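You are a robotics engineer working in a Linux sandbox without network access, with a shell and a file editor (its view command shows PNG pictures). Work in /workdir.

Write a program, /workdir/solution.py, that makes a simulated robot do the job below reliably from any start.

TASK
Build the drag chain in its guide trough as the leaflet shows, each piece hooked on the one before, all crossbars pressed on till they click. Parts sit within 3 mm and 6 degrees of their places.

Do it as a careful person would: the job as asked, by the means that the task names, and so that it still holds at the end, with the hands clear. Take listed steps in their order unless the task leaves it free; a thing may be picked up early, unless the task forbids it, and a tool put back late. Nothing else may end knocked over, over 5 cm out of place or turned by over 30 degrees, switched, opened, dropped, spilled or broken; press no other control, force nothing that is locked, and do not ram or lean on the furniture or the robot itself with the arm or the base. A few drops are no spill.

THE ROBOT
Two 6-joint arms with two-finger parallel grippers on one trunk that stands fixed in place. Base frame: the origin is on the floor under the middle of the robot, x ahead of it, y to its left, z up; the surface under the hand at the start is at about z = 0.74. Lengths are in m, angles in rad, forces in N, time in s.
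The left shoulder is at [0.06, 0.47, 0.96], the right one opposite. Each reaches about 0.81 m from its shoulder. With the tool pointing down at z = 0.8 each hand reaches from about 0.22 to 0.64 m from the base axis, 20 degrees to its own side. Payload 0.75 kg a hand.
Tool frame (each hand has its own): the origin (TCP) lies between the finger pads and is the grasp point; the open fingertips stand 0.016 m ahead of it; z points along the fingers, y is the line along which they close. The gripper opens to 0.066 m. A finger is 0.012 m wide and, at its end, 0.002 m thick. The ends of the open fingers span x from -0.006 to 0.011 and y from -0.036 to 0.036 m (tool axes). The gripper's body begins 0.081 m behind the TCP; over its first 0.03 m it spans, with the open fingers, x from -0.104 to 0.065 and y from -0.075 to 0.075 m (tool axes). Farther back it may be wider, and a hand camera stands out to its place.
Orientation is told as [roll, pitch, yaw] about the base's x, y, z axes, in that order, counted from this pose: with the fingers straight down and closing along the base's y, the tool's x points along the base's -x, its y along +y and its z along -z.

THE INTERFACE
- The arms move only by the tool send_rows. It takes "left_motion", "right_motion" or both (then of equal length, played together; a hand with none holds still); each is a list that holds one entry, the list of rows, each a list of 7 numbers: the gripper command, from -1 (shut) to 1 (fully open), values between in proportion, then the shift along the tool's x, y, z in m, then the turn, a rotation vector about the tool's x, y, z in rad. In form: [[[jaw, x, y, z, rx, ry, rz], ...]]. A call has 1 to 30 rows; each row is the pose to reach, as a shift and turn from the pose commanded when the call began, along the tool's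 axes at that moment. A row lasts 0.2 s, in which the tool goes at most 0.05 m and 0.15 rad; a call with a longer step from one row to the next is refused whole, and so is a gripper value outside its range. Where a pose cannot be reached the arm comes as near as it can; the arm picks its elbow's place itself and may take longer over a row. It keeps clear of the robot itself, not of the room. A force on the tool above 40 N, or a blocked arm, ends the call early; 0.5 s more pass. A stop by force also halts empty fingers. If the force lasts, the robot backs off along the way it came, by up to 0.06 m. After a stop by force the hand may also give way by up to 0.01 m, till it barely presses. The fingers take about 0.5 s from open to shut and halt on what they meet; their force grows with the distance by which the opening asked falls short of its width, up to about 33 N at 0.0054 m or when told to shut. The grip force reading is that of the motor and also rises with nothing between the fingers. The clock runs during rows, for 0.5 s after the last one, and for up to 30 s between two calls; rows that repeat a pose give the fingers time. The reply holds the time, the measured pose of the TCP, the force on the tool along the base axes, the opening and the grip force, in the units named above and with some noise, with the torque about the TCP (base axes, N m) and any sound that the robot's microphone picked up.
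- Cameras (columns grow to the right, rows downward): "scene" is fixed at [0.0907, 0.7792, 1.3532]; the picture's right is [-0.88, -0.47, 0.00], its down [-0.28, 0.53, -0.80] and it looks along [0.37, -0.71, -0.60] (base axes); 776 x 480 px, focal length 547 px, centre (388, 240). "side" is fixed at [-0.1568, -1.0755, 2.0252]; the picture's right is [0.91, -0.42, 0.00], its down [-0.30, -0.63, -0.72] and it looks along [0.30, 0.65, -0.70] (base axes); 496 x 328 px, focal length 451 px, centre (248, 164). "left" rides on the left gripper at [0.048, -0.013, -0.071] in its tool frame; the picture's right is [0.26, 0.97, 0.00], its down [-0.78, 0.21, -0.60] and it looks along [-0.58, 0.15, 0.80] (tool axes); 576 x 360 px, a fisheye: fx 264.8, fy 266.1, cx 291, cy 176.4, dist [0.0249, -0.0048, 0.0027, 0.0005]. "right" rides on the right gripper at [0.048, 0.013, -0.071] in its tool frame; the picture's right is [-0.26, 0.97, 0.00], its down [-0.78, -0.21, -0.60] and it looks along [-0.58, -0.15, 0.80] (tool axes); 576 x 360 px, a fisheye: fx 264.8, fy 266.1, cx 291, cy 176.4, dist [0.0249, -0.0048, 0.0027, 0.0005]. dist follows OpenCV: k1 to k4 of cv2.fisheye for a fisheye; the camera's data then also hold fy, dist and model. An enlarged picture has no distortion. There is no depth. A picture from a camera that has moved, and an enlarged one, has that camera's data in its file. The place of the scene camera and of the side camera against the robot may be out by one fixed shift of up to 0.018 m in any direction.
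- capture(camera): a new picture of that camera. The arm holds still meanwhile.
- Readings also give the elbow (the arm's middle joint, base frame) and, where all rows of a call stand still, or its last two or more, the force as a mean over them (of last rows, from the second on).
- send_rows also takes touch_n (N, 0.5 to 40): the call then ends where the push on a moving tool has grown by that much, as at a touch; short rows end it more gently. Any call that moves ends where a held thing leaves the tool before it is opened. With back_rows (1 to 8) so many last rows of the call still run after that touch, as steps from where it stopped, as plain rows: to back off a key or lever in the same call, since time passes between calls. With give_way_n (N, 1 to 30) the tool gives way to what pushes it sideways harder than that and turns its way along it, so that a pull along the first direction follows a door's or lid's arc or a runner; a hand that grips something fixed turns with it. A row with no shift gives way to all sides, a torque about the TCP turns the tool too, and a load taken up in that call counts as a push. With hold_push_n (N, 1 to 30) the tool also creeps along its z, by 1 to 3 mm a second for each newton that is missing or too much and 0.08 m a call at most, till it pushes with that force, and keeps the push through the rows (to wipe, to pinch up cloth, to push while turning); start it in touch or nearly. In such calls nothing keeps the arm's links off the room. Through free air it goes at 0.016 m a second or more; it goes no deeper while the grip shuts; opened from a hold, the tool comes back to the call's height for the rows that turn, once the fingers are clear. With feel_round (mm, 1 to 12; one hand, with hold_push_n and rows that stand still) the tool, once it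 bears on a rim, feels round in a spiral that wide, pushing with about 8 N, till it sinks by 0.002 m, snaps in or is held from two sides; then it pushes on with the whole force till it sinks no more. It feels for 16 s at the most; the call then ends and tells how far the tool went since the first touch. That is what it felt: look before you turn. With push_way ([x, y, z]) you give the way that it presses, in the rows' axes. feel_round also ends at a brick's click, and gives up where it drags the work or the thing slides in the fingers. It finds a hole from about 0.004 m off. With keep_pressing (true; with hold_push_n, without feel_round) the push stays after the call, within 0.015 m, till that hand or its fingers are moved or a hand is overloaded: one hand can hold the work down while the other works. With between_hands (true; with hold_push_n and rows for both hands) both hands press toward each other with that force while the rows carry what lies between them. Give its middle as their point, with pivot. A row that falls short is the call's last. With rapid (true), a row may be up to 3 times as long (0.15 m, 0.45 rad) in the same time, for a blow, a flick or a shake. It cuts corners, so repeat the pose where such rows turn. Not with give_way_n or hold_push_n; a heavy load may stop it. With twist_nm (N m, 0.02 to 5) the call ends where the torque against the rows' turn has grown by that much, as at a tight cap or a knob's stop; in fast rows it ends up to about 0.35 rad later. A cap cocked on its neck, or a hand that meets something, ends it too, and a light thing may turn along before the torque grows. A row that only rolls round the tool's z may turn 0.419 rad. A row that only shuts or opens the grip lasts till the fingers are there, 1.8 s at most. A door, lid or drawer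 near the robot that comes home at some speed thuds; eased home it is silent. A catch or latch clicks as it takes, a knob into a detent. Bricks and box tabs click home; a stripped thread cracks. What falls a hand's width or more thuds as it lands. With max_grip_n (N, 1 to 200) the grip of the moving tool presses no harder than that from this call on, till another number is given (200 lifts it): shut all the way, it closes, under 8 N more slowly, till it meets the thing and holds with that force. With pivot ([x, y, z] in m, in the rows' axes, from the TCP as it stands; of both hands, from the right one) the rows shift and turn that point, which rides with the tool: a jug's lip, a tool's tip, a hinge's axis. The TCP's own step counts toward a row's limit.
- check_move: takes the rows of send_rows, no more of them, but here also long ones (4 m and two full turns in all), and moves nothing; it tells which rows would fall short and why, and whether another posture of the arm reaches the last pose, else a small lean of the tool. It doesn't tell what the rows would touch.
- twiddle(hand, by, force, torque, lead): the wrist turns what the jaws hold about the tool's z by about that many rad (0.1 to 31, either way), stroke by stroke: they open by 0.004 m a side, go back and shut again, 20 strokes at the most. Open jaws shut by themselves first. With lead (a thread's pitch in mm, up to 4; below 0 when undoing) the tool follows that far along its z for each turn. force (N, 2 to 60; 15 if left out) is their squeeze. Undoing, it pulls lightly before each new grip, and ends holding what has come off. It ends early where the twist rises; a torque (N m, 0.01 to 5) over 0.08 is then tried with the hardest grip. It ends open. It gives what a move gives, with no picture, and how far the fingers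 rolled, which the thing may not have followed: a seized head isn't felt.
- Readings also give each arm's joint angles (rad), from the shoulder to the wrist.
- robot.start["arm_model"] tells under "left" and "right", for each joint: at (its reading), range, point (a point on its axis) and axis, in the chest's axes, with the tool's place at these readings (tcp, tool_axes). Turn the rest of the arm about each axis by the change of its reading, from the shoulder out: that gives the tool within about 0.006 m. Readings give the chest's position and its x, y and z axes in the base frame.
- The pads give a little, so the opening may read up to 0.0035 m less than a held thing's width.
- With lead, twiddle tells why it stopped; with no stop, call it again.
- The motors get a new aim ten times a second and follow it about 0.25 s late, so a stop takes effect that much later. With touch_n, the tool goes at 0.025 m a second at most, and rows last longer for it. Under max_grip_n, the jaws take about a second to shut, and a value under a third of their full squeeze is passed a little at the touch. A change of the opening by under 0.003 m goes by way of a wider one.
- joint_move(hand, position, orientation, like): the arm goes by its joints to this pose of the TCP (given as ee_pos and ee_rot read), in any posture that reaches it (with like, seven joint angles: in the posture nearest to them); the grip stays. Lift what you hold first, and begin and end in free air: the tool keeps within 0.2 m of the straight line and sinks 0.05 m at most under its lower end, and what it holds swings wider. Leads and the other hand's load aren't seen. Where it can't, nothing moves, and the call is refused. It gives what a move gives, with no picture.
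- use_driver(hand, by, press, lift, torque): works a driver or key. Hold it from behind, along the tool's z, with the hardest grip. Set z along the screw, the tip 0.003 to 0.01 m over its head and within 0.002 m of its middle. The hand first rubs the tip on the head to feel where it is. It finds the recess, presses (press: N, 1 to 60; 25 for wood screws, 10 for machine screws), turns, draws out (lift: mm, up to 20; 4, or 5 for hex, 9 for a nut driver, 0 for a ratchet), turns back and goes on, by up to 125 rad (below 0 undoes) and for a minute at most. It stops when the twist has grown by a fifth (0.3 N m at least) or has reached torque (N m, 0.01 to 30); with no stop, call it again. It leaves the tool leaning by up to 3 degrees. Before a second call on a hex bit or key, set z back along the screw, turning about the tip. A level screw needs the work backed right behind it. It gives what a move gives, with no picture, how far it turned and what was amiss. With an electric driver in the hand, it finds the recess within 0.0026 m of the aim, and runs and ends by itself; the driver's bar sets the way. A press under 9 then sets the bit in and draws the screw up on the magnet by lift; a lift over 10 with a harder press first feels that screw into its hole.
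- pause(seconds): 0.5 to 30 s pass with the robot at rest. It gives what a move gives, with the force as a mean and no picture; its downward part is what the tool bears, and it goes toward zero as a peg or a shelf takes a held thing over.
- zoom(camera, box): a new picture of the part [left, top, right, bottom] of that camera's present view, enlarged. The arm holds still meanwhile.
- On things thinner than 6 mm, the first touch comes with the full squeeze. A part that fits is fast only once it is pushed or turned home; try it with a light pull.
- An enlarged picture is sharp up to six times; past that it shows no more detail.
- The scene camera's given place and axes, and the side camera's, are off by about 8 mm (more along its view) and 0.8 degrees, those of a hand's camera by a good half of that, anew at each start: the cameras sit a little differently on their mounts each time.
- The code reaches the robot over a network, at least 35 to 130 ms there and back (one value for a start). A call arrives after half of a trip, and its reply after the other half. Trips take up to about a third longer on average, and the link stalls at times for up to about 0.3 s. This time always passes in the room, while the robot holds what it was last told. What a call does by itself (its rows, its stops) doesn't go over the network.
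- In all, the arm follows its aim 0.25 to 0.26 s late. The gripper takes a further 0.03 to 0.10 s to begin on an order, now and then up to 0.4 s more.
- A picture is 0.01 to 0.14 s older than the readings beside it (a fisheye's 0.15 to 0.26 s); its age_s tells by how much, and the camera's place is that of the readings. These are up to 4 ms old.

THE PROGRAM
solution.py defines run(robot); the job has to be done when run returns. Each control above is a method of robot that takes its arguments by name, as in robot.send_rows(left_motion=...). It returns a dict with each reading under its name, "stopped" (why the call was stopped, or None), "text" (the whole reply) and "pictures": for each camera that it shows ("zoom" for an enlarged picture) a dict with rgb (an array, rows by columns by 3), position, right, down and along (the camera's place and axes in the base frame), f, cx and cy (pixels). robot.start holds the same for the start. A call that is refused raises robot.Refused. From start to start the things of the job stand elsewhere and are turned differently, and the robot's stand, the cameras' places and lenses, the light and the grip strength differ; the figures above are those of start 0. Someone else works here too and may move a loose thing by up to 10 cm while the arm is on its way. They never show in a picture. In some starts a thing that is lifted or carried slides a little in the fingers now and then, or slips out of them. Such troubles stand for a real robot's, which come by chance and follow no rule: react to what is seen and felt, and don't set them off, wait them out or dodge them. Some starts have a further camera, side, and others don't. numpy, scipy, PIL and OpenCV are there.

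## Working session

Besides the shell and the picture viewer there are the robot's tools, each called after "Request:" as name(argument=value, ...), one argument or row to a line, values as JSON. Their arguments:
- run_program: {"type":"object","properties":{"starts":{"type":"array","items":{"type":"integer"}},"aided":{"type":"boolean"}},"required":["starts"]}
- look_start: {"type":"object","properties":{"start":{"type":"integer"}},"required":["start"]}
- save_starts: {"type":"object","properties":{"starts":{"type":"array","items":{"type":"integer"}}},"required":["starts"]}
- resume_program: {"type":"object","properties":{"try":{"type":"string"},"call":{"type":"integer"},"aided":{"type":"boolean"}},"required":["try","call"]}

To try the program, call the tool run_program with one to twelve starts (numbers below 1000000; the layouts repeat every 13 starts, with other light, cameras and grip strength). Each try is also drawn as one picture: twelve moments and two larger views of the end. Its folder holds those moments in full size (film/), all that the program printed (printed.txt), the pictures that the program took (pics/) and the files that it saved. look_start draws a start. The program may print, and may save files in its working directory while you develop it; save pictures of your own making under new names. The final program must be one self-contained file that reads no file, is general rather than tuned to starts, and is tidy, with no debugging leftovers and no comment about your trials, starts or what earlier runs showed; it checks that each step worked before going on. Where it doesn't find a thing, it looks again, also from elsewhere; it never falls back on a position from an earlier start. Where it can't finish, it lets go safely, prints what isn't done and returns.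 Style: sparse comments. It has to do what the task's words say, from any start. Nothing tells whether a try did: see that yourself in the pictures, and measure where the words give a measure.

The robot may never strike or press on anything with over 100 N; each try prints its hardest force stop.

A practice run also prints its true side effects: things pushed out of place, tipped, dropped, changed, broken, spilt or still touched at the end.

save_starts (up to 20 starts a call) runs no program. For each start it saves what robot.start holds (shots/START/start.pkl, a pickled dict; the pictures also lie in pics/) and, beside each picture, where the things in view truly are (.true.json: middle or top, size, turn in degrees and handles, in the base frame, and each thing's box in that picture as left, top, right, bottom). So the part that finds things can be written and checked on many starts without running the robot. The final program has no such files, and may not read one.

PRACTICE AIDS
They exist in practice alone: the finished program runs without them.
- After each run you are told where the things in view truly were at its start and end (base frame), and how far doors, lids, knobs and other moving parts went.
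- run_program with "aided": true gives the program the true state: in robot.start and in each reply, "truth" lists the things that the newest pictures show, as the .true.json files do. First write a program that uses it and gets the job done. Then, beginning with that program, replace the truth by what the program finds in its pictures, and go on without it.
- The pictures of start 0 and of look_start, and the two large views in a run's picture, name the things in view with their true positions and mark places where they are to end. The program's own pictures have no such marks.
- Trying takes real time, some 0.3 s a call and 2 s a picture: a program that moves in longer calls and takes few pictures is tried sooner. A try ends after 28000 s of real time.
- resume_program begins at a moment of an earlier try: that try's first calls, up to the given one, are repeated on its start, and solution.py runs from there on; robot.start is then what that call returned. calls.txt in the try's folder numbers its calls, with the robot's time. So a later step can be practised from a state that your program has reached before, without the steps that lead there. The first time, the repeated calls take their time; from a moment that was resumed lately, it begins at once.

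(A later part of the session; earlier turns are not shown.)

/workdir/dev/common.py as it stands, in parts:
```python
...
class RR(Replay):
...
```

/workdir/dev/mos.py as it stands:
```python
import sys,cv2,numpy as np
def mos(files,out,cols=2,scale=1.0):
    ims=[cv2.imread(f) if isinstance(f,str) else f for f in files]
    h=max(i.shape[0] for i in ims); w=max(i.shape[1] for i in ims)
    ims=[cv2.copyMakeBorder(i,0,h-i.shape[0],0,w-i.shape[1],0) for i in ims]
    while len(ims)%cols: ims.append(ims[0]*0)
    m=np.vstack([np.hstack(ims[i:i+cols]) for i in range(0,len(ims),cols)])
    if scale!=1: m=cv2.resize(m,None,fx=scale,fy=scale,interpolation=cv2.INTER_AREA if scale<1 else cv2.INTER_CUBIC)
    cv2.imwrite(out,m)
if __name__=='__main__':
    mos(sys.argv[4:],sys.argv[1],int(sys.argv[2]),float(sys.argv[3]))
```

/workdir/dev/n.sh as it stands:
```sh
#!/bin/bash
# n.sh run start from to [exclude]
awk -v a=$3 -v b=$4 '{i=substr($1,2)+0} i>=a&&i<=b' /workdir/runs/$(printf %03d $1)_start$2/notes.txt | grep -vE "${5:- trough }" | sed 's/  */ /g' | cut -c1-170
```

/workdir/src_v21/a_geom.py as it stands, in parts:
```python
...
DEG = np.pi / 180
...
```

```bash
cd /workdir && cat src/j_plan.py; cat dev/build.py
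```

```text
# ---------------------------------------------------------------- grasps

MAKESHIFT, LAST_RESORT = 2.0, 10.0


class Grasp:
    """A pose T of the tool in a part's frame. Only a true grasp is good for fitting the part."""

    def __init__(self, point, width, frame, pitch, yaw, roll, cost, true=True):
        self.point, self.width, self.axis = np.array(point) * MM, width * MM, frame[:3, 1]
        self.T = (pose(self.point) @ frame @ turn(z=yaw * DEG) @ turn(x=roll * DEG) @ turn(y=pitch * DEG)
                  @ pose(rotation=TOOL_DOWN) @ pose(-FINGERTIP))
        self.opening = min(OPEN_GAP, self.width + (22 if cost < LAST_RESORT else 12) * MM)
        self.cost = cost + np.hypot(yaw, roll) / 4
        self.square = yaw == roll == 0 and cost < MAKESHIFT
        self.true = true and self.square and abs(pitch) <= 35
        self.name = f"{np.round(point)} w{width} f{np.round(rotvec(frame)/DEG)} p{pitch} y{yaw} r{roll}" #D

    @cached_property
    def fingers(self):
        finger = FINGER + (0, self.opening / 2, 0)
        return np.vstack([finger, finger * (1, -1, 1)])

    def as_held(self, grip):
        """This grasp as it really turned out."""
        held = copy(self)
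        held.T = inv(grip)
        slid = apply(held.T, FINGERTIP) - self.point
        turned = norm(offset(held.T, self.T)[3:])
        held.true = self.true and turned < 12 * DEG and norm(slid) < 12 * MM and slid[2] > -6 * MM
        return held


def grasps_at(point, width, frame=UPRIGHT, pitches=range(-180, 180, 10), skews=(0,), cost=0.0):
    return [Grasp(point, width, frame @ turn(z=spin), pitch, yaw, roll, cost)
            for spin, pitch, yaw, roll in product((0, np.pi), pitches, skews, skews)]


@cache
def grasps_for(kind):
    slight, wide, leaning = (0, -7, 7, -14, 14), (0, -15, 15, -30, 30), range(-60, 61, 10)
    if kind == "bar":
        crosswise = turn(z=np.pi / 2)
        grasps = grasps_at((0, 0, 13), 13, crosswise, range(-90, 91, 10), wide)
        grasps += grasps_at((0, 0, 18), 13, crosswise, range(140, 221, 10), wide[:3])
        for pitch in range(-180, 180, 5):
            depth = 2 if abs(pitch) < 110 else -1
            point = np.array([0, 0, 16.5]) - depth * rot((0, pitch * DEG, 0))[:, 2]
            grasps += [Grasp(point, 56, turn(z=spin), way * pitch, yaw, 0, 1.0, true=False)
                       for (spin, way), yaw in product(((0, 1), (np.pi, -1)), slight[:3])]
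        for side in SIDES:
            frame = turn(y=side * np.pi / 2) @ crosswise
            grasps += grasps_at((2 * -side, 0, 16.5), 9, frame, leaning, wide, MAKESHIFT)
        for y, (width, roll) in product((-21, 0, 21), ((13, 0), (9, np.pi / 2))):
            frame = turn(y=roll) @ crosswise
            grasps += grasps_at((0, y, 16.5), width, frame, range(-180, 180, 20), (0, -20, 20), LAST_RESORT)
        return grasps
    places = {"link": (-5, 0), "anchor": (-19, -36, 0), "end": (4, 18, 34)}[kind]
    grasps = grasps_at((places[0], 0, 10), 56, pitches=range(120, 241, 10))
    for x in places:
        grasps += grasps_at((x, 0, 17), 56, UPRIGHT, range(-180, 180, 10), slight, abs(x - places[0]) / 20)
    flank, height = {"link": (-13, 34), "anchor": (-19, 27), "end": (18, 27)}[kind]
    for side in SIDES:
        frame = turn(x=-side * np.pi / 2)
        grasps += grasps_at((flank, side * 20, height / 2), height, frame, leaning, wide, MAKESHIFT + 1)
        for x in places[1:]:
            grasps += grasps_at((x, side * 24, 18), 8, UPRIGHT, leaning, wide, MAKESHIFT + 2)
    return grasps


# ---------------------------------------------------------------- planning

NEVER = 1000.0
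REGRASP_COST = 3.0
CELL = 2 * MM
SEAT_RELIEF = {"anchor": 5 * MM, "link": 20 * MM, "end": 20 * MM, "bar": 12 * MM}
# A part let go at a slant falls back on its underside, which also rights one that has tumbled.
SLANTS = {"bar": [(15, 0), (-15, 0)]} | {
    kind: [(15, 0), (-15, 0), (0, 20), (0, -20), (42, 0), (-42, 0), (0, -back), (0, forth)]
    for kind, back, forth in (("anchor", 64, 80), ("link", 80, 80), ("end", 80, 64))}
LANE = lattice((-232, 232), (-39, 39), (48,))


class Terrain:
    """The heights of what stands on the table but for one part, if asked with the chain already built."""

    def __init__(self, bench, but=None, built=False):
        self.bench = bench
        self.to_map = shift(0.7, 0.4) @ inv(bench.board.T)
        heights = np.full((450, 700), TABLE_Z, np.float32)
        heights[:, :110] += 0.05
        heights[:, 640:] += 0.15
        things = [thing for thing in [bench.trough, *bench.those("loose", "fitted")] if thing is not but]
        hulls = [apply(thing.T, hull) for thing in things for hull in thing.shape.hulls]
        hulls += [apply(bench.board.T, BOARD.corners)] + [apply(bench.trough.T, LANE)] * built
        for hull in sorted(hulls, key=lambda hull: hull[:, 2].max()):
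            outline = cv2.convexHull(np.int32(apply(self.to_map, hull)[:, :2] / CELL))
            cv2.fillConvexPoly(heights, outline, hull[:, 2].max())
        self.fine, self.coarse = (cv2.dilate(heights, cv2.getStructuringElement(cv2.MORPH_ELLIPSE, (n, n)))
                                  for n in (3, 11))

    def room(self, points, heights):
        cells = np.int32(apply(self.to_map, points)[..., :2] / CELL).clip(0, np.array(heights.shape[::-1]) - 1)
        return (points[..., 2] - heights[cells[..., 1], cells[..., 0]]).min(-1)

    def costs(self, arm, grasps, poses):
        """How awkward it is to hold a part at each pose by each grasp."""
        tools = np.array(poses)[:, None] @ np.array([grasp.T for grasp in grasps])
        costs = np.full(tools.shape[:2], NEVER)
        p, g = np.nonzero(tools[..., 2, 2] < -0.35)
        freedom = np.minimum(arm.freedom(tools[p, g]), arm.freedom(shift(z=0.06) @ tools[p, g]) + 0.05)
        p, g, freedom = (values[freedom > 0.1] for values in (p, g, freedom))
        if len(p):
            tools = tools[p, g]
            palm, fingers = carry(tools, PALM), carry(tools, np.array([grasps[i].fingers for i in g]))
            room = np.minimum(2 * self.room(fingers, self.fine), self.room(palm, self.coarse) - 5 * MM)
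            leaflet = self.bench.before_leaflet(palm).min(-1)
            costs[p, g] = ((np.arccos(-tools[:, 2, 2].clip(-1, 1)) / (30 * DEG)) ** 2 + NEVER * (room < 0)
                           + 6 * np.maximum(0.65 - freedom, 0) + 100 * np.maximum(0.28 - freedom, 0)
                           + np.maximum(1 - room / (8 * MM), 0) + np.maximum(10 - leaflet / MM, 0) / 2)
        return costs

    def parking(self, shape, stances, limit=300):
        """Free poses on the board, most of them where both arms can reach."""
        poses = []
        spots = apply(self.bench.board.T, lattice(range(-360, 361, 15), range(-140, 116, 12), (0,)))
        for stance, yaw in product(stances, np.arange(0, 360, 30) * DEG):
            T = grounded(shape, turn(z=yaw) @ stance)
            shadow = np.unique(np.round(apply(T, shape.points) * (1, 1, 0) / (5 * MM)), axis=0) * 5 * MM
            shadows = spots[:, None] + shadow
            free = (self.room(shadows, self.coarse) > -2 * MM) & (self.bench.beyond_board(shadows).max(-1) < -4 * MM)
            poses += [pose(spot) @ T for spot in spots[free]]
        poses = np.array(poses)
        rank = (np.abs(poses[:, 1, 3]) + 0.03) ** 2 * np.random.default_rng(0).random(len(poses))
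        return poses[np.argsort(rank)[:limit]]


def grounded(shape, stance):
    """A pose with this turn, the middle over the origin and the lowest point level with it."""
    T = stance @ pose(-shape.middle)
    return shift(z=-apply(T, shape.corners)[:, 2].min()) @ T


class Move:
    def __init__(self, cost, part, arm, grasp, plan):
        self.cost, self.part, self.arm, self.grasp, self.plan = cost, part, arm, grasp, plan


class Plan:
    """Ways to get a part to its seat, by setting it down and taking it anew if need be. No seat: just aside."""

    def __init__(self, bench, arms, parts, seat=None):
        self.bench, self.arms, self.parts, self.seat = bench, arms, parts, seat
        self.kind = parts[0].kind
        self.but = parts[0] if len(parts) == 1 else None
        self.terrain = Terrain(bench, self.but, built=seat is None)

    def finish(self, arm, grasps):
        if self.seat is None:
            return np.full(len(grasps), NEVER)
        seats = [shift(z=SEAT_RELIEF[self.kind]) @ self.seat @ flip for flip in symmetries(self.kind)]
        return 1.5 * self.terrain.costs(arm, grasps, seats).min(0) + [0 if grasp.true else NEVER for grasp in grasps]

    @cached_property
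    def stopovers(self):
        """Poses in which to let the part go, and the cost from each of them on."""
        shape, ground = SHAPES[self.kind], Terrain(self.bench, self.but, built=True)
        grasps = [grasp for grasp in grasps_for(self.kind) if grasp.square]
        picking = REGRASP_COST + np.array([grasp.cost for grasp in grasps])

        def holding(poses):
            return np.stack([self.terrain.costs(arm, grasps, poses) for arm in self.arms], 1)

        poses = ground.parking(shape, STANCES[self.kind][:1 + (self.kind == "bar")])
        holds = holding(poses)
        if self.seat is None:
            onward = finish = np.array([0 if grasp.true else NEVER for grasp in grasps])
        else:
            onward = finish = np.array([self.finish(arm, grasps) for arm in self.arms])
        for _ in range(3):
            rest = (holds + picking + onward).min((1, 2))
            onward = np.minimum(finish, (holds + rest[:, None, None]).min(0))
        upright = poses[:, 2, 2] > 0.5
        spots = poses[upright] @ inv(grounded(shape, UPRIGHT))
        stops = [(poses, rest)] + [(spots @ grounded(shape, turn(x * DEG, y * DEG)),
                                    rest[upright] + (3 if np.hypot(x, y) < 30 else 12)) for x, y in SLANTS[self.kind]]
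        if any(part.T[2, 2] < -0.5 for part in self.parts):
            onward = np.min([(holding(poses) + rest[:, None, None]).min(0) for poses, rest in stops], 0)
            poses = ground.parking(shape, STANCES[self.kind][-1:])
            stops.append((poses, (holding(poses) + picking + onward).min((1, 2))))
        return [np.concatenate(column) for column in zip(*stops)]

    def onward(self, arm, grasp, bound=NEVER):
        """The cost from this hold on, and where to let go; None stands for the seat."""
        direct = self.finish(arm, [grasp])[0] if grasp.true else NEVER
        if min(direct, bound) <= REGRASP_COST:
            return direct, None
        poses, rest = self.stopovers
        total = self.terrain.costs(arm, [grasp], poses)[:, 0] + rest
        if direct < min(total.min(), NEVER):
            return direct, None
        return total.min(), poses[total.argmin()]

    def picks(self, built=False):
        grasps, options = grasps_for(self.kind), []
        for part in self.parts:
            terrain = Terrain(self.bench, part, built)
            for arm in self.arms:
                costs = terrain.costs(arm, grasps, [part.T])[0]
                options += [Move(costs[g] + grasps[g].cost + part.bad_luck(grasps[g]), part, arm, grasps[g], self)
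                            for g in np.flatnonzero(costs < NEVER)]
        return sorted(options, key=lambda move: move.cost)

    def first_move(self):
        best, least = None, NEVER
        for move in sorted(self.picks(), key=lambda move: not move.grasp.true):
            if move.cost + REGRASP_COST * (not move.grasp.true) < least:
                move.cost += self.onward(move.arm, move.grasp, least - move.cost)[0]
                if move.cost < least:
                    best, least = move, move.cost
        return best


def symmetries(kind):
    return [UPRIGHT, turn(z=np.pi)] if kind == "bar" else [UPRIGHT]


import sys,glob,re
src=''.join(open(f).read() for f in sorted(glob.glob('/workdir/src/[a-z]_*.py')))
if len(sys.argv)==1: src=''.join(l for l in src.splitlines(True) if not l.rstrip().endswith('#D')).rstrip()+'\n'
for f in sys.argv[1:]: src+='\n'+(f if '=' in f else open('/workdir/dev/'+f+'.py').read())
open('/workdir/solution.py','w').write(src)
compile(src,'solution.py','exec')
```

```bash
cd /workdir && python3 dev/build.py && awk 'length>120' solution.py | wc -l && grep -n "dbg\|LIMIT\b\|six(" solution.py | head; wc -l solution.py; python3 -m pyflakes solution.py 2>&1 | head -3; cp solution.py dev/final_v21.py; python3 dev/build.py hook; df -h /workdir | tail -1; free -m | head -2
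```

```text
0
306:SLIDE_LIMIT = 60
459:            maps.append(np.pad(layer, SLIDE_LIMIT))
466:            for k, centre in zip(directions(normals), np.int32(pixels / 2) + SLIDE_LIMIT):
472:        r = int(min(reach / 2, SLIDE_LIMIT - 1))
473:        corners = np.round(pixels / 2 - 0.25).astype(int) + SLIDE_LIMIT - r
1233:                slip, score = view.slide(pixels, normals, rim, 2 * SLIDE_LIMIT)
2072 solution.py
python3.13: No module named pyflakes
/dev/vda        252G  7.2G   74G   9% /
               total        used        free      shared  buff/cache   available
Mem:            3984         367        3333          13         525        3617
```

Request:
run_program(
  starts=[182,183,184,185,186,187,188,189,190,192],
)

```text
start 182: the program ran to its end; ended at 1011 s after 641 calls; force stops 0; side effects: none; picture: runs/025_start182/film.png
truly, at the start (base frame, m): blue anchor bracket middle [0.542, 0.108, 0.767], turned -52.0 degrees; orange end bracket middle [0.544, -0.024, 0.767], turned -86.0 degrees; loose chain link middle [0.318, 0.312, 0.767], turned 50.0 degrees; loose chain link middle [0.448, 0.332, 0.767], turned -41.0 degrees; loose chain link middle [0.561, 0.397, 0.767], turned -126.0 degrees; loose chain link middle [0.309, -0.367, 0.764], turned -178.0 degrees; loose chain link middle [0.34, -0.186, 0.767], turned -176.0 degrees; loose chain link middle [0.467, -0.295, 0.767], turned 42.0 degrees; white crossbar middle [0.364, 0.193, 0.76], turned -164.0 degrees; white crossbar middle [0.361, 0.451, 0.75], turned -49.0 degrees; white crossbar middle [0.329, -0.088, 0.76], turned -98.0 degrees; white crossbar middle [0.274, 0.2, 0.76], turned -21.0 degrees; white crossbar middle [0.574, -0.189, 0.755],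 turned -93.0 degrees; white crossbar middle [0.607, -0.255, 0.747], turned -178.0 degrees; guide trough middle [0.432, 0.035, 0.76], turned -90.0 degrees; chain kit board middle [0.42, 0.035, 0.745], turned -90.0 degrees
truly, at the end (base frame, m): blue anchor bracket middle [0.432, 0.209, 0.773], turned -89.0 degrees; orange end bracket middle [0.433, -0.143, 0.773], turned -89.0 degrees; loose chain link middle [0.432, 0.056, 0.773], turned -89.0 degrees; loose chain link middle [0.432, 0.157, 0.773], turned -89.0 degrees; loose chain link middle [0.432, 0.106, 0.773], turned -89.0 degrees; loose chain link middle [0.433, -0.093, 0.773], turned -89.0 degrees; loose chain link middle [0.432, 0.006, 0.773], turned -89.0 degrees; loose chain link middle [0.433, -0.043, 0.773], turned -89.0 degrees; white crossbar middle [0.432, 0.106, 0.782], turned -89.0 degrees; white crossbar middle [0.432, 0.056, 0.782], turned 91.0 degrees; white crossbar middle [0.432, 0.006, 0.782], turned 91.0 degrees; white crossbar middle [0.432, 0.157, 0.782], turned 90.0 degrees; white crossbar middle [0.433, -0.043, 0.782], turned -90.0 degrees; white crossbar middle [0.433, -0.093, 0.782], turned 91.0 degrees; green wiping cloth middle [0.408, 0.618, 0.759], its own corners [[0.382, 0.687, 0.741], [0.32, 0.607, 0.759], [0.358, 0.58, 0.759], [0.47, 0.701, 0.741]], 28% lying open; short black tube middle [0.539, -0.58, 0.802], turned -90.0 degrees
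The chain is built and every crossbar has clicked.

start 183: the program ran to its end; ended at 1026 s after 669 calls; force stops 0; side effects: none; picture: runs/025_start183/film.png
truly, at the start (base frame, m): blue anchor bracket middle [0.606, 0.098, 0.767], turned 9.0 degrees; orange end bracket middle [0.582, -0.055, 0.767], turned -92.0 degrees; loose chain link middle [0.338, 0.403, 0.767], turned -14.0 degrees; loose chain link middle [0.47, 0.329, 0.767], turned 14.0 degrees; loose chain link middle [0.617, 0.383, 0.767], turned -113.0 degrees; loose chain link middle [0.371, -0.219, 0.767], turned 143.0 degrees; loose chain link middle [0.559, -0.388, 0.762], turned 64.0 degrees; loose chain link middle [0.627, -0.268, 0.767], turned 164.0 degrees; white crossbar middle [0.383, 0.257, 0.76], turned 11.0 degrees; white crossbar middle [0.369, 0.193, 0.76], turned 59.0 degrees; white crossbar middle [0.559, 0.225, 0.76], turned -65.0 degrees; white crossbar middle [0.397, 0.11, 0.76], turned 61.0 degrees; white crossbar middle [0.625, -0.139, 0.755], turned -89.0 degrees; white crossbar middle [0.404, -0.132, 0.76], turned -54.0 degrees; guide trough middle [0.482, 0.035, 0.76], turned -90.0 degrees; chain kit board middle [0.47, 0.035, 0.745], turned -90.0 degrees
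truly, at the end (base frame, m): blue anchor bracket middle [0.482, 0.209, 0.773], turned -90.0 degrees; orange end bracket middle [0.482, -0.142, 0.773], turned -90.0 degrees; loose chain link middle [0.481, 0.107, 0.773], turned -90.0 degrees; loose chain link middle [0.482, 0.157, 0.773], turned -90.0 degrees; loose chain link middle [0.482, 0.057, 0.773], turned -90.0 degrees; loose chain link middle [0.482, -0.092, 0.773], turned -90.0 degrees; loose chain link middle [0.482, 0.008, 0.773], turned -90.0 degrees; loose chain link middle [0.482, -0.042, 0.773], turned -90.0 degrees; white crossbar middle [0.482, 0.157, 0.782], turned -89.0 degrees; white crossbar middle [0.482, 0.057, 0.782], turned 90.0 degrees; white crossbar middle [0.482, 0.008, 0.782], turned -90.0 degrees; white crossbar middle [0.481, 0.107, 0.782], turned 90.0 degrees; white crossbar middle [0.482, -0.092, 0.782], turned -90.0 degrees; white crossbar middle [0.482, -0.042, 0.782], turned 90.0 degrees; green wiping cloth middle [0.458, 0.618, 0.759], its own corners [[0.433, 0.687, 0.741], [0.37, 0.607, 0.759], [0.408, 0.58, 0.759], [0.521, 0.7, 0.741]], 28% lying open; short black tube middle [0.589, -0.58, 0.802], turned -90.0 degrees
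The chain is built and every crossbar has clicked.

start 184: the program ran to its end; ended at 4262 s after 1294 calls; force stops 0; side effects: none; picture: runs/025_start184/film.png
truly, at the start (base frame, m): blue anchor bracket middle [0.632, 0.199, 0.765], turned 84.0 degrees; orange end bracket middle [0.601, -0.042, 0.767], turned -149.0 degrees; loose chain link middle [0.371, 0.479, 0.767], turned 113.0 degrees; loose chain link middle [0.477, 0.45, 0.767], turned -178.0 degrees; loose chain link middle [0.681, 0.377, 0.757], turned 144.0 degrees; loose chain link middle [0.649, -0.205, 0.762], turned -35.0 degrees; loose chain link middle [0.474, -0.2, 0.767], turned -156.0 degrees; loose chain link middle [0.578, -0.327, 0.763], turned 78.0 degrees; white crossbar middle [0.367, -0.11, 0.76], turned 146.0 degrees; white crossbar middle [0.307, 0.073, 0.75], turned 176.0 degrees; white crossbar middle [0.336, 0.302, 0.76], turned 40.0 degrees; white crossbar middle [0.365, 0.173, 0.76], turned -162.0 degrees; white crossbar middle [0.42, -0.076, 0.76], turned 163.0 degrees; white crossbar middle [0.351, -0.172, 0.76], turned 80.0 degrees; guide trough middle [0.482, 0.085, 0.76], turned -90.0 degrees; chain kit board middle [0.47, 0.085, 0.745], turned -90.0 degrees
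truly, at the end (base frame, m): blue anchor bracket middle [0.483, 0.259, 0.773], turned -90.0 degrees; orange end bracket middle [0.601, -0.042, 0.767], turned -149.0 degrees; loose chain link middle [0.483, 0.208, 0.773], turned -90.0 degrees; loose chain link middle [0.483, 0.158, 0.773], turned -90.0 degrees; loose chain link middle [0.483, 0.059, 0.773], turned -90.0 degrees; loose chain link middle [0.483, 0.009, 0.773], turned -90.0 degrees; loose chain link middle [0.437, -0.39, 0.745], turned -5.0 degrees; loose chain link middle [0.483, 0.109, 0.773], turned -90.0 degrees; white crossbar middle [0.367, -0.11, 0.76], turned 146.0 degrees; white crossbar middle [0.307, 0.073, 0.75], turned 176.0 degrees; white crossbar middle [0.336, 0.302, 0.76], turned 40.0 degrees; white crossbar middle [0.365, 0.173, 0.76], turned -162.0 degrees; white crossbar middle [0.42, -0.076, 0.76], turned 163.0 degrees; white crossbar middle [0.351, -0.172, 0.76], turned 80.0 degrees; short black tube middle [0.589, -0.53, 0.802], turned -90.0 degrees; green wiping cloth middle [0.458, 0.668, 0.759], its own corners [[0.433, 0.737, 0.741], [0.37, 0.657, 0.759], [0.408, 0.63, 0.759], [0.521, 0.75, 0.741]], 28% lying open
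Not done: link 6 is not in its place; the end bracket is not in its place; crossbar 1 is not in its place; crossbar 2 is not in its place; crossbar 3 is not in its place; crossbar 4 is not in its place; crossbar 5 is not in its place; crossbar 6 is not in its place

start 185: the program ran to its end; ended at 912 s after 633 calls; force stops 0; side effects: none; picture: runs/025_start185/film.png
truly, at the start (base frame, m): blue anchor bracket middle [0.611, 0.091, 0.767], turned 99.0 degrees; orange end bracket middle [0.61, -0.13, 0.767], turned -18.0 degrees; loose chain link middle [0.345, 0.31, 0.767], turned 153.0 degrees; loose chain link middle [0.387, 0.439, 0.764], turned -142.0 degrees; loose chain link middle [0.586, 0.376, 0.767], turned 79.0 degrees; loose chain link middle [0.427, -0.287, 0.767], turned 168.0 degrees; loose chain link middle [0.669, -0.238, 0.757], turned 115.0 degrees; loose chain link middle [0.593, -0.37, 0.764], turned 107.0 degrees; white crossbar middle [0.327, -0.025, 0.76], turned -137.0 degrees; white crossbar middle [0.593, 0.296, 0.76], turned -57.0 degrees; white crossbar middle [0.563, 0.161, 0.76], turned -98.0 degrees; white crossbar middle [0.378, 0.05, 0.76], turned -71.0 degrees; white crossbar middle [0.302, 0.057, 0.75], turned 172.0 degrees; white crossbar middle [0.329, -0.207, 0.76], turned 170.0 degrees; guide trough middle [0.482, 0.035, 0.76], turned -90.0 degrees; chain kit board middle [0.47, 0.035, 0.745], turned -90.0 degrees
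truly, at the end (base frame, m): blue anchor bracket middle [0.483, 0.208, 0.773], turned -90.0 degrees; orange end bracket middle [0.482, -0.144, 0.773], turned -90.0 degrees; loose chain link middle [0.483, 0.106, 0.773], turned -90.0 degrees; loose chain link middle [0.482, 0.055, 0.773], turned -90.0 degrees; loose chain link middle [0.483, 0.156, 0.773], turned -90.0 degrees; loose chain link middle [0.482, -0.044, 0.773], turned -90.0 degrees; loose chain link middle [0.482, -0.094, 0.773], turned -90.0 degrees; loose chain link middle [0.482, 0.006, 0.773], turned -90.0 degrees; white crossbar middle [0.482, 0.006, 0.782], turned -90.0 degrees; white crossbar middle [0.483, 0.106, 0.782], turned -90.0 degrees; white crossbar middle [0.482, 0.055, 0.782], turned -90.0 degrees; white crossbar middle [0.483, 0.156, 0.782], turned 89.0 degrees; white crossbar middle [0.482, -0.094, 0.782], turned 89.0 degrees; white crossbar middle [0.482, -0.044, 0.782], turned -90.0 degrees; green wiping cloth middle [0.458, 0.618, 0.759], its own corners [[0.433, 0.687, 0.741], [0.37, 0.607, 0.759], [0.408, 0.58, 0.759], [0.521, 0.7, 0.741]], 28% lying open; short black tube middle [0.589, -0.58, 0.802], turned -90.0 degrees
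The chain is built and every crossbar has clicked.

start 186: the program ran to its end; ended at 937 s after 613 calls; force stops 0; side effects: none; picture: runs/025_start186/film.png
truly, at the start (base frame, m): blue anchor bracket middle [0.607, 0.21, 0.767], turned -100.0 degrees; orange end bracket middle [0.587, -0.149, 0.767], turned -150.0 degrees; loose chain link middle [0.372, 0.438, 0.764], turned 130.0 degrees; loose chain link middle [0.674, 0.348, 0.757], turned 4.0 degrees; loose chain link middle [0.492, 0.455, 0.762], turned -108.0 degrees; loose chain link middle [0.382, -0.174, 0.767], turned -52.0 degrees; loose chain link middle [0.475, -0.28, 0.767], turned 86.0 degrees; loose chain link middle [0.662, -0.293, 0.76], turned -46.0 degrees; white crossbar middle [0.392, 0.273, 0.76], turned -56.0 degrees; white crossbar middle [0.299, 0.136, 0.75], turned 171.0 degrees; white crossbar middle [0.352, 0.167, 0.76], turned -132.0 degrees; white crossbar middle [0.578, -0.006, 0.76], turned 40.0 degrees; white crossbar middle [0.349, -0.027, 0.76], turned -36.0 degrees; white crossbar middle [0.318, 0.027, 0.755], turned 79.0 degrees; guide trough middle [0.482, 0.035, 0.76], turned -90.0 degrees; chain kit board middle [0.47, 0.035, 0.745], turned -90.0 degrees
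truly, at the end (base frame, m): blue anchor bracket middle [0.482, 0.208, 0.773], turned -90.0 degrees; orange end bracket middle [0.482, -0.143, 0.773], turned -90.0 degrees; loose chain link middle [0.482, 0.106, 0.773], turned -90.0 degrees; loose chain link middle [0.482, 0.056, 0.773], turned -90.0 degrees; loose chain link middle [0.482, 0.156, 0.773], turned -90.0 degrees; loose chain link middle [0.482, -0.043, 0.773], turned -90.0 degrees; loose chain link middle [0.482, 0.006, 0.773], turned -90.0 degrees; loose chain link middle [0.482, -0.093, 0.773], turned -90.0 degrees; white crossbar middle [0.482, 0.156, 0.782], turned -90.0 degrees; white crossbar middle [0.482, -0.093, 0.782], turned -90.0 degrees; white crossbar middle [0.482, 0.106, 0.782], turned 90.0 degrees; white crossbar middle [0.482, 0.006, 0.782], turned 91.0 degrees; white crossbar middle [0.482, -0.043, 0.782], turned -90.0 degrees; white crossbar middle [0.482, 0.056, 0.782], turned -90.0 degrees; green wiping cloth middle [0.458, 0.618, 0.759], its own corners [[0.432, 0.687, 0.741], [0.37, 0.607, 0.759], [0.408, 0.58, 0.759], [0.52, 0.701, 0.741]], 28% lying open; short black tube middle [0.589, -0.58, 0.802], turned -90.0 degrees
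The chain is built and every crossbar has clicked.

start 187: the program ran to its end; ended at 953 s after 635 calls; force stops 0; side effects: none; picture: runs/025_start187/film.png
truly, at the start (base frame, m): blue anchor bracket middle [0.324, -0.076, 0.767], turned 1.0 degrees; orange end bracket middle [0.6, -0.112, 0.767], turned -77.0 degrees; loose chain link middle [0.336, 0.201, 0.767], turned 6.0 degrees; loose chain link middle [0.335, 0.313, 0.767], turned -14.0 degrees; loose chain link middle [0.627, 0.263, 0.767], turned -140.0 degrees; loose chain link middle [0.341, -0.316, 0.767], turned -169.0 degrees; loose chain link middle [0.348, -0.426, 0.767], turned -145.0 degrees; loose chain link middle [0.55, -0.478, 0.762], turned -54.0 degrees; white crossbar middle [0.302, -0.216, 0.75], turned 17.0 degrees; white crossbar middle [0.516, 0.244, 0.76], turned -168.0 degrees; white crossbar middle [0.402, -0.138, 0.76], turned 4.0 degrees; white crossbar middle [0.296, 0.089, 0.75], turned -174.0 degrees; white crossbar middle [0.602, -0.206, 0.76], turned -118.0 degrees; white crossbar middle [0.447, -0.472, 0.747], turned -89.0 degrees; guide trough middle [0.482, -0.065, 0.76], turned -90.0 degrees; chain kit board middle [0.47, -0.065, 0.745], turned -90.0 degrees
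truly, at the end (base frame, m): blue anchor bracket middle [0.481, 0.108, 0.773], turned -90.0 degrees; orange end bracket middle [0.481, -0.244, 0.773], turned -90.0 degrees; loose chain link middle [0.481, 0.056, 0.773], turned -90.0 degrees; loose chain link middle [0.481, -0.144, 0.773], turned -90.0 degrees; loose chain link middle [0.481, -0.194, 0.773], turned -90.0 degrees; loose chain link middle [0.482, -0.044, 0.773], turned -90.0 degrees; loose chain link middle [0.482, -0.094, 0.773], turned -90.0 degrees; loose chain link middle [0.482, 0.006, 0.773], turned -90.0 degrees; white crossbar middle [0.482, -0.094, 0.782], turned 90.0 degrees; white crossbar middle [0.481, 0.056, 0.782], turned -90.0 degrees; white crossbar middle [0.482, -0.044, 0.782], turned 90.0 degrees; white crossbar middle [0.482, 0.006, 0.782], turned 90.0 degrees; white crossbar middle [0.481, -0.144, 0.782], turned -90.0 degrees; white crossbar middle [0.481, -0.194, 0.782], turned 90.0 degrees; green wiping cloth middle [0.458, 0.518, 0.759], its own corners [[0.433, 0.587, 0.741], [0.37, 0.507, 0.759], [0.408, 0.48, 0.759], [0.521, 0.6, 0.741]], 28% lying open; short black tube middle [0.589, -0.68, 0.802], turned -90.0 degrees
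The chain is built and every crossbar has clicked.

start 188: the program ran to its end; ended at 975 s after 648 calls; force stops 0; side effects: none; picture: runs/025_start188/film.png
truly, at the start (base frame, m): blue anchor bracket middle [0.532, -0.023, 0.767], turned -87.0 degrees; orange end bracket middle [0.559, -0.118, 0.767], turned -175.0 degrees; loose chain link middle [0.301, 0.152, 0.767], turned 159.0 degrees; loose chain link middle [0.425, 0.2, 0.767], turned -95.0 degrees; loose chain link middle [0.557, 0.233, 0.767], turned -26.0 degrees; loose chain link middle [0.301, -0.458, 0.767], turned -7.0 degrees; loose chain link middle [0.282, -0.29, 0.767], turned -82.0 degrees; loose chain link middle [0.587, -0.438, 0.764], turned -8.0 degrees; white crossbar middle [0.42, 0.28, 0.755], turned -124.0 degrees; white crossbar middle [0.501, 0.065, 0.76], turned -12.0 degrees; white crossbar middle [0.316, -0.002, 0.76], turned -25.0 degrees; white crossbar middle [0.509, -0.364, 0.76], turned -11.0 degrees; white crossbar middle [0.376, -0.235, 0.76], turned -176.0 degrees; white crossbar middle [0.37, -0.468, 0.76], turned 11.0 degrees; guide trough middle [0.432, -0.115, 0.76], turned -90.0 degrees; chain kit board middle [0.42, -0.115, 0.745], turned -90.0 degrees
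truly, at the end (base frame, m): blue anchor bracket middle [0.434, 0.06, 0.773], turned -90.0 degrees; orange end bracket middle [0.436, -0.29, 0.773], turned -90.0 degrees; loose chain link middle [0.434, 0.009, 0.773], turned -90.0 degrees; loose chain link middle [0.436, -0.19, 0.773], turned -90.0 degrees; loose chain link middle [0.436, -0.24, 0.773], turned -90.0 degrees; loose chain link middle [0.434, -0.041, 0.773], turned -90.0 degrees; loose chain link middle [0.435, -0.141, 0.773], turned -90.0 degrees; loose chain link middle [0.435, -0.091, 0.773], turned -90.0 degrees; white crossbar middle [0.434, 0.009, 0.782], turned 91.0 degrees; white crossbar middle [0.436, -0.24, 0.782], turned -90.0 degrees; white crossbar middle [0.435, -0.091, 0.782], turned 90.0 degrees; white crossbar middle [0.434, -0.041, 0.782], turned -90.0 degrees; white crossbar middle [0.436, -0.19, 0.782], turned 90.0 degrees; white crossbar middle [0.435, -0.141, 0.782], turned 90.0 degrees; green wiping cloth middle [0.408, 0.468, 0.759], its own corners [[0.382, 0.537, 0.741], [0.32, 0.457, 0.759], [0.358, 0.43, 0.759], [0.47, 0.551, 0.741]], 28% lying open; yellow wiping cloth middle [0.642, 0.465, 0.756], its own corners [[0.552, 0.446, 0.752], [0.586, 0.372, 0.741], [0.685, 0.382, 0.742], [0.669, 0.564, 0.741]], 36% lying open
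The chain is built and every crossbar has clicked.

start 189: the program ran to its end; ended at 793 s after 544 calls; force stops 0; side effects: none; picture: runs/025_start189/film.png
truly, at the start (base frame, m): blue anchor bracket middle [0.591, 0.23, 0.767], turned -113.0 degrees; orange end bracket middle [0.595, -0.016, 0.767], turned -134.0 degrees; loose chain link middle [0.377, 0.431, 0.766], turned 119.0 degrees; loose chain link middle [0.464, 0.393, 0.767], turned -90.0 degrees; loose chain link middle [0.546, 0.43, 0.766], turned 75.0 degrees; loose chain link middle [0.334, -0.255, 0.767], turned 44.0 degrees; loose chain link middle [0.451, -0.363, 0.765], turned -103.0 degrees; loose chain link middle [0.599, -0.369, 0.764], turned -6.0 degrees; white crossbar middle [0.346, -0.034, 0.76], turned -100.0 degrees; white crossbar middle [0.32, 0.103, 0.755], turned -80.0 degrees; white crossbar middle [0.367, 0.233, 0.76], turned -15.0 degrees; white crossbar middle [0.419, -0.153, 0.76], turned -19.0 degrees; white crossbar middle [0.599, -0.161, 0.76], turned -136.0 degrees; white crossbar middle [0.321, 0.215, 0.76], turned -3.0 degrees; guide trough middle [0.482, 0.035, 0.76], turned -90.0 degrees; chain kit board middle [0.47, 0.035, 0.745], turned -90.0 degrees
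truly, at the end (base frame, m): blue anchor bracket middle [0.481, 0.208, 0.773], turned -90.0 degrees; orange end bracket middle [0.481, -0.143, 0.773], turned -90.0 degrees; loose chain link middle [0.481, 0.156, 0.773], turned -90.0 degrees; loose chain link middle [0.481, 0.056, 0.773], turned -90.0 degrees; loose chain link middle [0.481, 0.106, 0.773], turned -90.0 degrees; loose chain link middle [0.481, 0.006, 0.773], turned -90.0 degrees; loose chain link middle [0.481, -0.044, 0.773], turned -90.0 degrees; loose chain link middle [0.481, -0.093, 0.773], turned -90.0 degrees; white crossbar middle [0.481, 0.006, 0.782], turned -90.0 degrees; white crossbar middle [0.481, 0.056, 0.782], turned 90.0 degrees; white crossbar middle [0.481, 0.156, 0.782], turned 90.0 degrees; white crossbar middle [0.481, -0.044, 0.782], turned 90.0 degrees; white crossbar middle [0.481, -0.093, 0.782], turned -90.0 degrees; white crossbar middle [0.481, 0.106, 0.782], turned 91.0 degrees; green wiping cloth middle [0.458, 0.618, 0.759], its own corners [[0.433, 0.687, 0.741], [0.37, 0.607, 0.759], [0.408, 0.58, 0.759], [0.521, 0.7, 0.741]], 28% lying open; short black tube middle [0.589, -0.58, 0.802], turned -90.0 degrees
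The chain is built and every crossbar has clicked.

start 190: the program ran to its end; ended at 1007 s after 656 calls; force stops 0; side effects: none; picture: runs/025_start190/film.png
truly, at the start (base frame, m): blue anchor bracket middle [0.328, 0.158, 0.767], turned 96.0 degrees; orange end bracket middle [0.611, -0.174, 0.767], turned 77.0 degrees; loose chain link middle [0.596, 0.126, 0.767], turned -19.0 degrees; loose chain link middle [0.58, -0.022, 0.767], turned -32.0 degrees; loose chain link middle [0.639, 0.24, 0.764], turned -163.0 degrees; loose chain link middle [0.363, -0.444, 0.767], turned -78.0 degrees; loose chain link middle [0.521, -0.449, 0.767], turned 156.0 degrees; loose chain link middle [0.656, -0.372, 0.76], turned -23.0 degrees; white crossbar middle [0.395, 0.33, 0.755], turned -67.0 degrees; white crossbar middle [0.537, 0.225, 0.76], turned -165.0 degrees; white crossbar middle [0.4, 0.116, 0.76], turned 0.0 degrees; white crossbar middle [0.402, -0.232, 0.76], turned -115.0 degrees; white crossbar middle [0.492, -0.349, 0.76], turned -161.0 degrees; white crossbar middle [0.355, -0.289, 0.76], turned -116.0 degrees; guide trough middle [0.482, -0.065, 0.76], turned -90.0 degrees; chain kit board middle [0.47, -0.065, 0.745], turned -90.0 degrees
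truly, at the end (base frame, m): blue anchor bracket middle [0.482, 0.108, 0.773], turned -90.0 degrees; orange end bracket middle [0.481, -0.244, 0.773], turned -90.0 degrees; loose chain link middle [0.481, 0.006, 0.773], turned -90.0 degrees; loose chain link middle [0.482, 0.056, 0.773], turned -90.0 degrees; loose chain link middle [0.481, -0.193, 0.773], turned -90.0 degrees; loose chain link middle [0.481, -0.044, 0.773], turned -90.0 degrees; loose chain link middle [0.482, -0.094, 0.773], turned -90.0 degrees; loose chain link middle [0.481, -0.144, 0.773], turned -90.0 degrees; white crossbar middle [0.482, 0.056, 0.782], turned -90.0 degrees; white crossbar middle [0.481, 0.006, 0.782], turned -90.0 degrees; white crossbar middle [0.481, -0.193, 0.782], turned -90.0 degrees; white crossbar middle [0.482, -0.094, 0.782], turned -90.0 degrees; white crossbar middle [0.481, -0.044, 0.782], turned -90.0 degrees; white crossbar middle [0.481, -0.144, 0.782], turned -90.0 degrees; green wiping cloth middle [0.458, 0.518, 0.759], its own corners [[0.433, 0.587, 0.741], [0.37, 0.507, 0.759], [0.408, 0.48, 0.759], [0.521, 0.6, 0.741]], 28% lying open; short black tube middle [0.589, -0.68, 0.802], turned -90.0 degrees
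The chain is built and every crossbar has clicked.

start 192: the program ran to its end; ended at 1165 s after 762 calls; force stops 0; side effects: none; picture: runs/025_start192/film.png
truly, at the start (base frame, m): blue anchor bracket middle [0.591, 0.21, 0.767], turned -173.0 degrees; orange end bracket middle [0.633, 0.0, 0.765], turned 85.0 degrees; loose chain link middle [0.582, 0.313, 0.767], turned -10.0 degrees; loose chain link middle [0.386, 0.234, 0.767], turned 9.0 degrees; loose chain link middle [0.543, 0.436, 0.765], turned -60.0 degrees; loose chain link middle [0.381, -0.233, 0.767], turned 64.0 degrees; loose chain link middle [0.583, -0.163, 0.767], turned -81.0 degrees; loose chain link middle [0.48, -0.366, 0.764], turned 90.0 degrees; white crossbar middle [0.627, 0.136, 0.755], turned -68.0 degrees; white crossbar middle [0.318, 0.341, 0.76], turned -162.0 degrees; white crossbar middle [0.396, -0.091, 0.76], turned 129.0 degrees; white crossbar middle [0.381, -0.026, 0.76], turned -87.0 degrees; white crossbar middle [0.315, -0.374, 0.747], turned 74.0 degrees; white crossbar middle [0.315, -0.231, 0.757], turned -163.0 degrees; guide trough middle [0.482, 0.035, 0.76], turned -90.0 degrees; chain kit board middle [0.47, 0.035, 0.745], turned -90.0 degrees
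truly, at the end (base frame, m): blue anchor bracket middle [0.481, 0.208, 0.773], turned -90.0 degrees; orange end bracket middle [0.481, -0.143, 0.773], turned -90.0 degrees; loose chain link middle [0.481, 0.056, 0.773], turned -90.0 degrees; loose chain link middle [0.481, 0.156, 0.773], turned -90.0 degrees; loose chain link middle [0.481, 0.106, 0.773], turned -90.0 degrees; loose chain link middle [0.481, 0.006, 0.773], turned -90.0 degrees; loose chain link middle [0.481, -0.093, 0.773], turned -90.0 degrees; loose chain link middle [0.481, -0.043, 0.773], turned -90.0 degrees; white crossbar middle [0.481, -0.093, 0.782], turned -91.0 degrees; white crossbar middle [0.481, 0.156, 0.782], turned 90.0 degrees; white crossbar middle [0.481, 0.056, 0.782], turned 90.0 degrees; white crossbar middle [0.481, 0.106, 0.782], turned -90.0 degrees; white crossbar middle [0.481, -0.043, 0.782], turned -90.0 degrees; white crossbar middle [0.481, 0.006, 0.782], turned -90.0 degrees; green wiping cloth middle [0.458, 0.618, 0.759], its own corners [[0.432, 0.687, 0.741], [0.37, 0.607, 0.759], [0.408, 0.58, 0.759], [0.52, 0.701, 0.741]], 28% lying open; short black tube middle [0.589, -0.58, 0.802], turned -90.0 degrees
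The chain is built and every crossbar has clicked.
```

```bash
cd /workdir && grep -nE "MOVE|LOST|SEARCH|STOPPED|HEARD|found|PARKED|RUMMAGE" runs/025_start184/notes.txt | sed 's/  */ /g' | cut -d: -f2- | cut -c1-130 | sed -n 14,75p
```

```text
[33] found link [685.5 377.7 757.7] 0.69
[33] MOVE anchor 0 left 15.9 [633.4 201.3 767.6] [ 0 24 18] w8 f[0.0 0.0 0.0] p30 y15 r-15
[44] STOPPED stopped in row 7 (left hand): the held thing left the tool; the commanded pose is now the measured one
[44] SEARCH ['anchor'] 0.59 0.15
[46] found anchor [606.1 244.8 767.3] 0.63
[46] MOVE anchor 0 left 2.0 [606.0 244.7 767.7] [-19 0 17] w56 f[0.0 0.0 0.0] p20 y0 r0
[75] MOVE link 1 left 0.0 [479.0 453.6 767.2] [-5 0 17] w56 f[0.0 0.0 180.0] p0 y0 r0
[77] LOST link [479.1 453.6 767.1]
[77] found link [548.0 420.5 767.5] 0.76
[77] MOVE link 1 left 0.2 [372.9 482.5 765.9] [-5 0 17] w56 f[0.0 0.0 0.0] p-10 y0 r0
[110] MOVE link 2 left 2.3 [547.6 420.6 767.6] [ 0 0 17] w56 f[0.0 0.0 180.0] p0 y0 r0
[142] MOVE link 3 right 3.1 [578.0 -326.2 764.4] [-5 0 17] w56 f[0.0 0.0 0.0] p10 y0 r0
[166] PARKED loose [-0.1 0.9 0.7 0.4 -0.0 0.3]
[166] MOVE link 3 left 0.0 [367.0 13.4 767.6] [-5 0 17] w56 f[0.0 0.0 180.0] p0 y0 r0
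[198] MOVE link 4 right 3.8 [474.5 -198.5 767.1] [-5 0 17] w56 f[0.0 0.0 180.0] p0 y0 r0
[213] STOPPED stopped in row 5 (right hand): the held thing left the tool; the commanded pose is now the measured one
[213] SEARCH ['link'] 0.36 -0.02
[215] SEARCH ['link'] 0.36 -0.02
[217] SEARCH ['link'] 0.35 -0.08
[219] LOST bar [367.5 -108.3 760.8]
[219] LOST bar [420.7 -74.4 761.1]
[219] SEARCH ['link', 'bar', 'bar'] 0.35 0.08
[223] SEARCH ['link', 'bar', 'bar'] 0.45 -0.12
[226] found bar [367.3 -108.1 760.7] 0.69
[226] found bar [420.3 -74.0 760.6] 0.53
[226] SEARCH ['link'] 0.45 0.12
[229] SEARCH ['link'] 0.57 -0.08
[233] LOST end [602.0 -40.2 768.6]
[233] SEARCH ['link', 'end'] 0.57 0.08
[238] found end [601.8 -42.9 767.4] 0.68
[238] SEARCH ['link'] 0.35 -0.26
[242] SEARCH ['link'] 0.35 0.26
[245] SEARCH ['link'] 0.57 -0.26
[248] SEARCH ['link'] 0.57 0.26
[251] SEARCH ['link'] 0.35 -0.44
[254] SEARCH ['link'] 0.35 0.44
[257] SEARCH ['link'] 0.57 -0.44
[260] SEARCH ['link'] 0.57 0.44
[266] LOST bar [367.6 -108.2 760.8]
[266] RUMMAGE link [356.8 -17.1 785.0]
[268] LOST bar [420.5 -74.3 760.8]
[268] RUMMAGE link [482.7 -32.9 785.0]
[271] found bar [419.8 -74.5 760.6] 0.65
[271] RUMMAGE link [483.0 47.1 785.0]
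[274] LOST bar [420.1 -74.2 760.7]
[274] found bar [367.1 -108.5 760.5] 0.69
[274] RUMMAGE link [482.4 -112.9 785.0]
[277] RUMMAGE link [483.3 127.1 785.0]
[279] RUMMAGE link [483.6 207.1 785.0]
[281] RUMMAGE link [483.9 287.1 785.0]
[281] MOVE link 4 left 6.3 [683.8 379.3 758.0] [-5 0 17] w56 f[0.0 0.0 0.0] p20 y0 r0
[301] PARKED loose [-0.7 -0.8 0.9 0.1 0.1 -0.1]
[301] SEARCH ['link', 'bar'] 0.36 -0.02
[304] found bar [420.5 -74.2 760.6] 0.56
[304] SEARCH ['link'] 0.42 -0.07
[306] LOST bar [367.2 -108.3 760.6]
[306] SEARCH ['link', 'bar'] 0.36 -0.02
[308] found link [335.1 -23.1 774.6] 0.48
[308] SEARCH ['bar'] 0.42 -0.07
[310] LOST bar [420.6 -74.0 760.7]
[310] LOST link [334.9 -23.3 774.1]
[310] SEARCH ['link', 'bar', 'bar'] 0.35 -0.08
```

View /workdir/runs/025_start184/film.png

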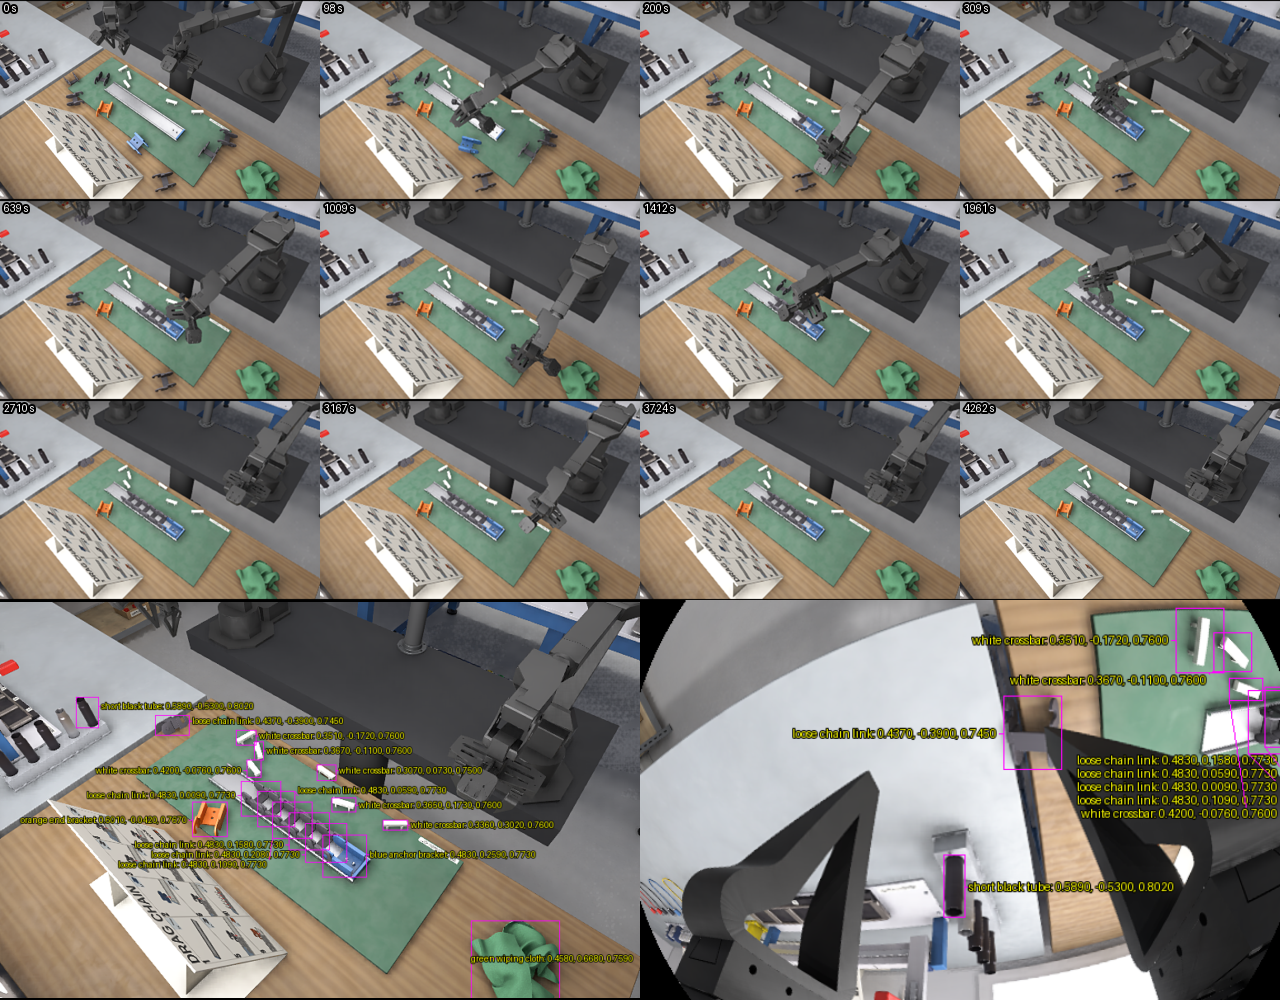

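```bash
cd /workdir && bash dev/n.sh 25 184 198 214; sed -n 205,215p runs/025_start184/calls.txt | cut -c1-220; cat > dev/t_x.py <<'E'
exec(open('/workdir/dev/common.py').read())
r=RR('25_184')
for i in range(205,216):
    n,k,p=r.L[i]
    if n=='send_rows':
        rows=list(k.values())[0][0]
        print(i,list(k)[0],len(rows),p['time_s'],np.array(p['right_ee_pos'])*1000,np.array(p['right_ee_rot'])/DEG,p['right_finger_gap'],p.get('heard'))
        if i in (212,213): print(np.array(rows)[:,1:]*[1000,1000,1000,57,57,57])
E
python3 dev/t_x.py
```

```text
[198] FITTED link 3 [0.4 -0.1 0.7 0.0 -0.1 0.2] [150.2 1.0 0.7] 0
[198] MOVE link 4 right 3.8 [474.5 -198.5 767.1] [-5 0 17] w56 f[0.0 0.0 180.0] p0 y0 r0
[201] hover loose [-0.0 0.1 0.1 0.0 0.0 -0.0] [4.2 4.3 5.9 1.0 -0.3 -0.1]
[203] hover loose [-0.0 0.2 0.1 0.0 0.1 -0.0] [-0.5 -0.9 0.4 0.2 0.2 -0.3]
[207] at 1.0 [-0.4 -0.4 -0.8 0.0 0.3 -0.3]
[208] gap 0.0552 [0.5 0.7 4.2]
[210] load 0.75 [0.1 -0.2 -1.0 0.1 0.0 0.0] 0.0552
[210] put down [355.4 -17.6 750.0]
[212] load 0.66 [0.1 0.0 -0.1 -0.3 -0.1 -0.2] 0.0552
[213] STOPPED stopped in row 5 (right hand): the held thing left the tool; the commanded pose is now the measured one
[213] SEARCH ['link'] 0.36 -0.02
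205 323.6 s send_rows
206 324.8 s send_rows
207 326.0 s send_rows
208 327.4 s send_rows
209 329.2 s send_rows
210 329.3 s zoom
211 333.4 s send_rows
212 333.5 s zoom
213 335.7 s send_rows
214 339.3 s send_rows
215 339.4 s zoom
205 right_motion 3 323.6 [ 482.6 -191.5  792.9] [-0.4 -1.6 27.5] 0.0662 None
206 right_motion 3 324.8 [ 481.6 -191.9  784.5] [-0.4 -1.6 27.5] 0.0662 None
207 right_motion 3 326.0 [ 481.6 -192.1  783. ] [-0.4 -1.6 27.5] 0.0662 None
208 right_motion 3 327.4 [ 481.6 -192.6  782.5] [-0.52 -1.49 27.39] 0.0552 None
209 right_motion 6 329.2 [ 479.1 -194.5  823.6] [-0.52 -0.8  27.5 ] 0.0552 None
211 right_motion 17 333.4 [354.3  -4.1 828.3] [-1.38 -1.43 93.28] 0.0552 None
213 right_motion 5 335.7 [352.8  -3.5 795.3] [-1.6  -1.2  93.28] 0.0001 None
[[-1.05  0.96 10.86  0.13 -0.18  0.16]
 [-0.13  1.02 21.33  0.38  0.1   0.05]
 [ 0.04  2.14 31.8   0.34  0.17  0.09]
 [ 0.04  2.14 31.8   0.34  0.17  0.09]
 [ 0.04  2.14 31.8   0.34  0.17  0.09]]
214 right_motion 15 339.3 [351.8  -8.6 896.9] [  6.3   23.09 154.93] 0.0405 None
```

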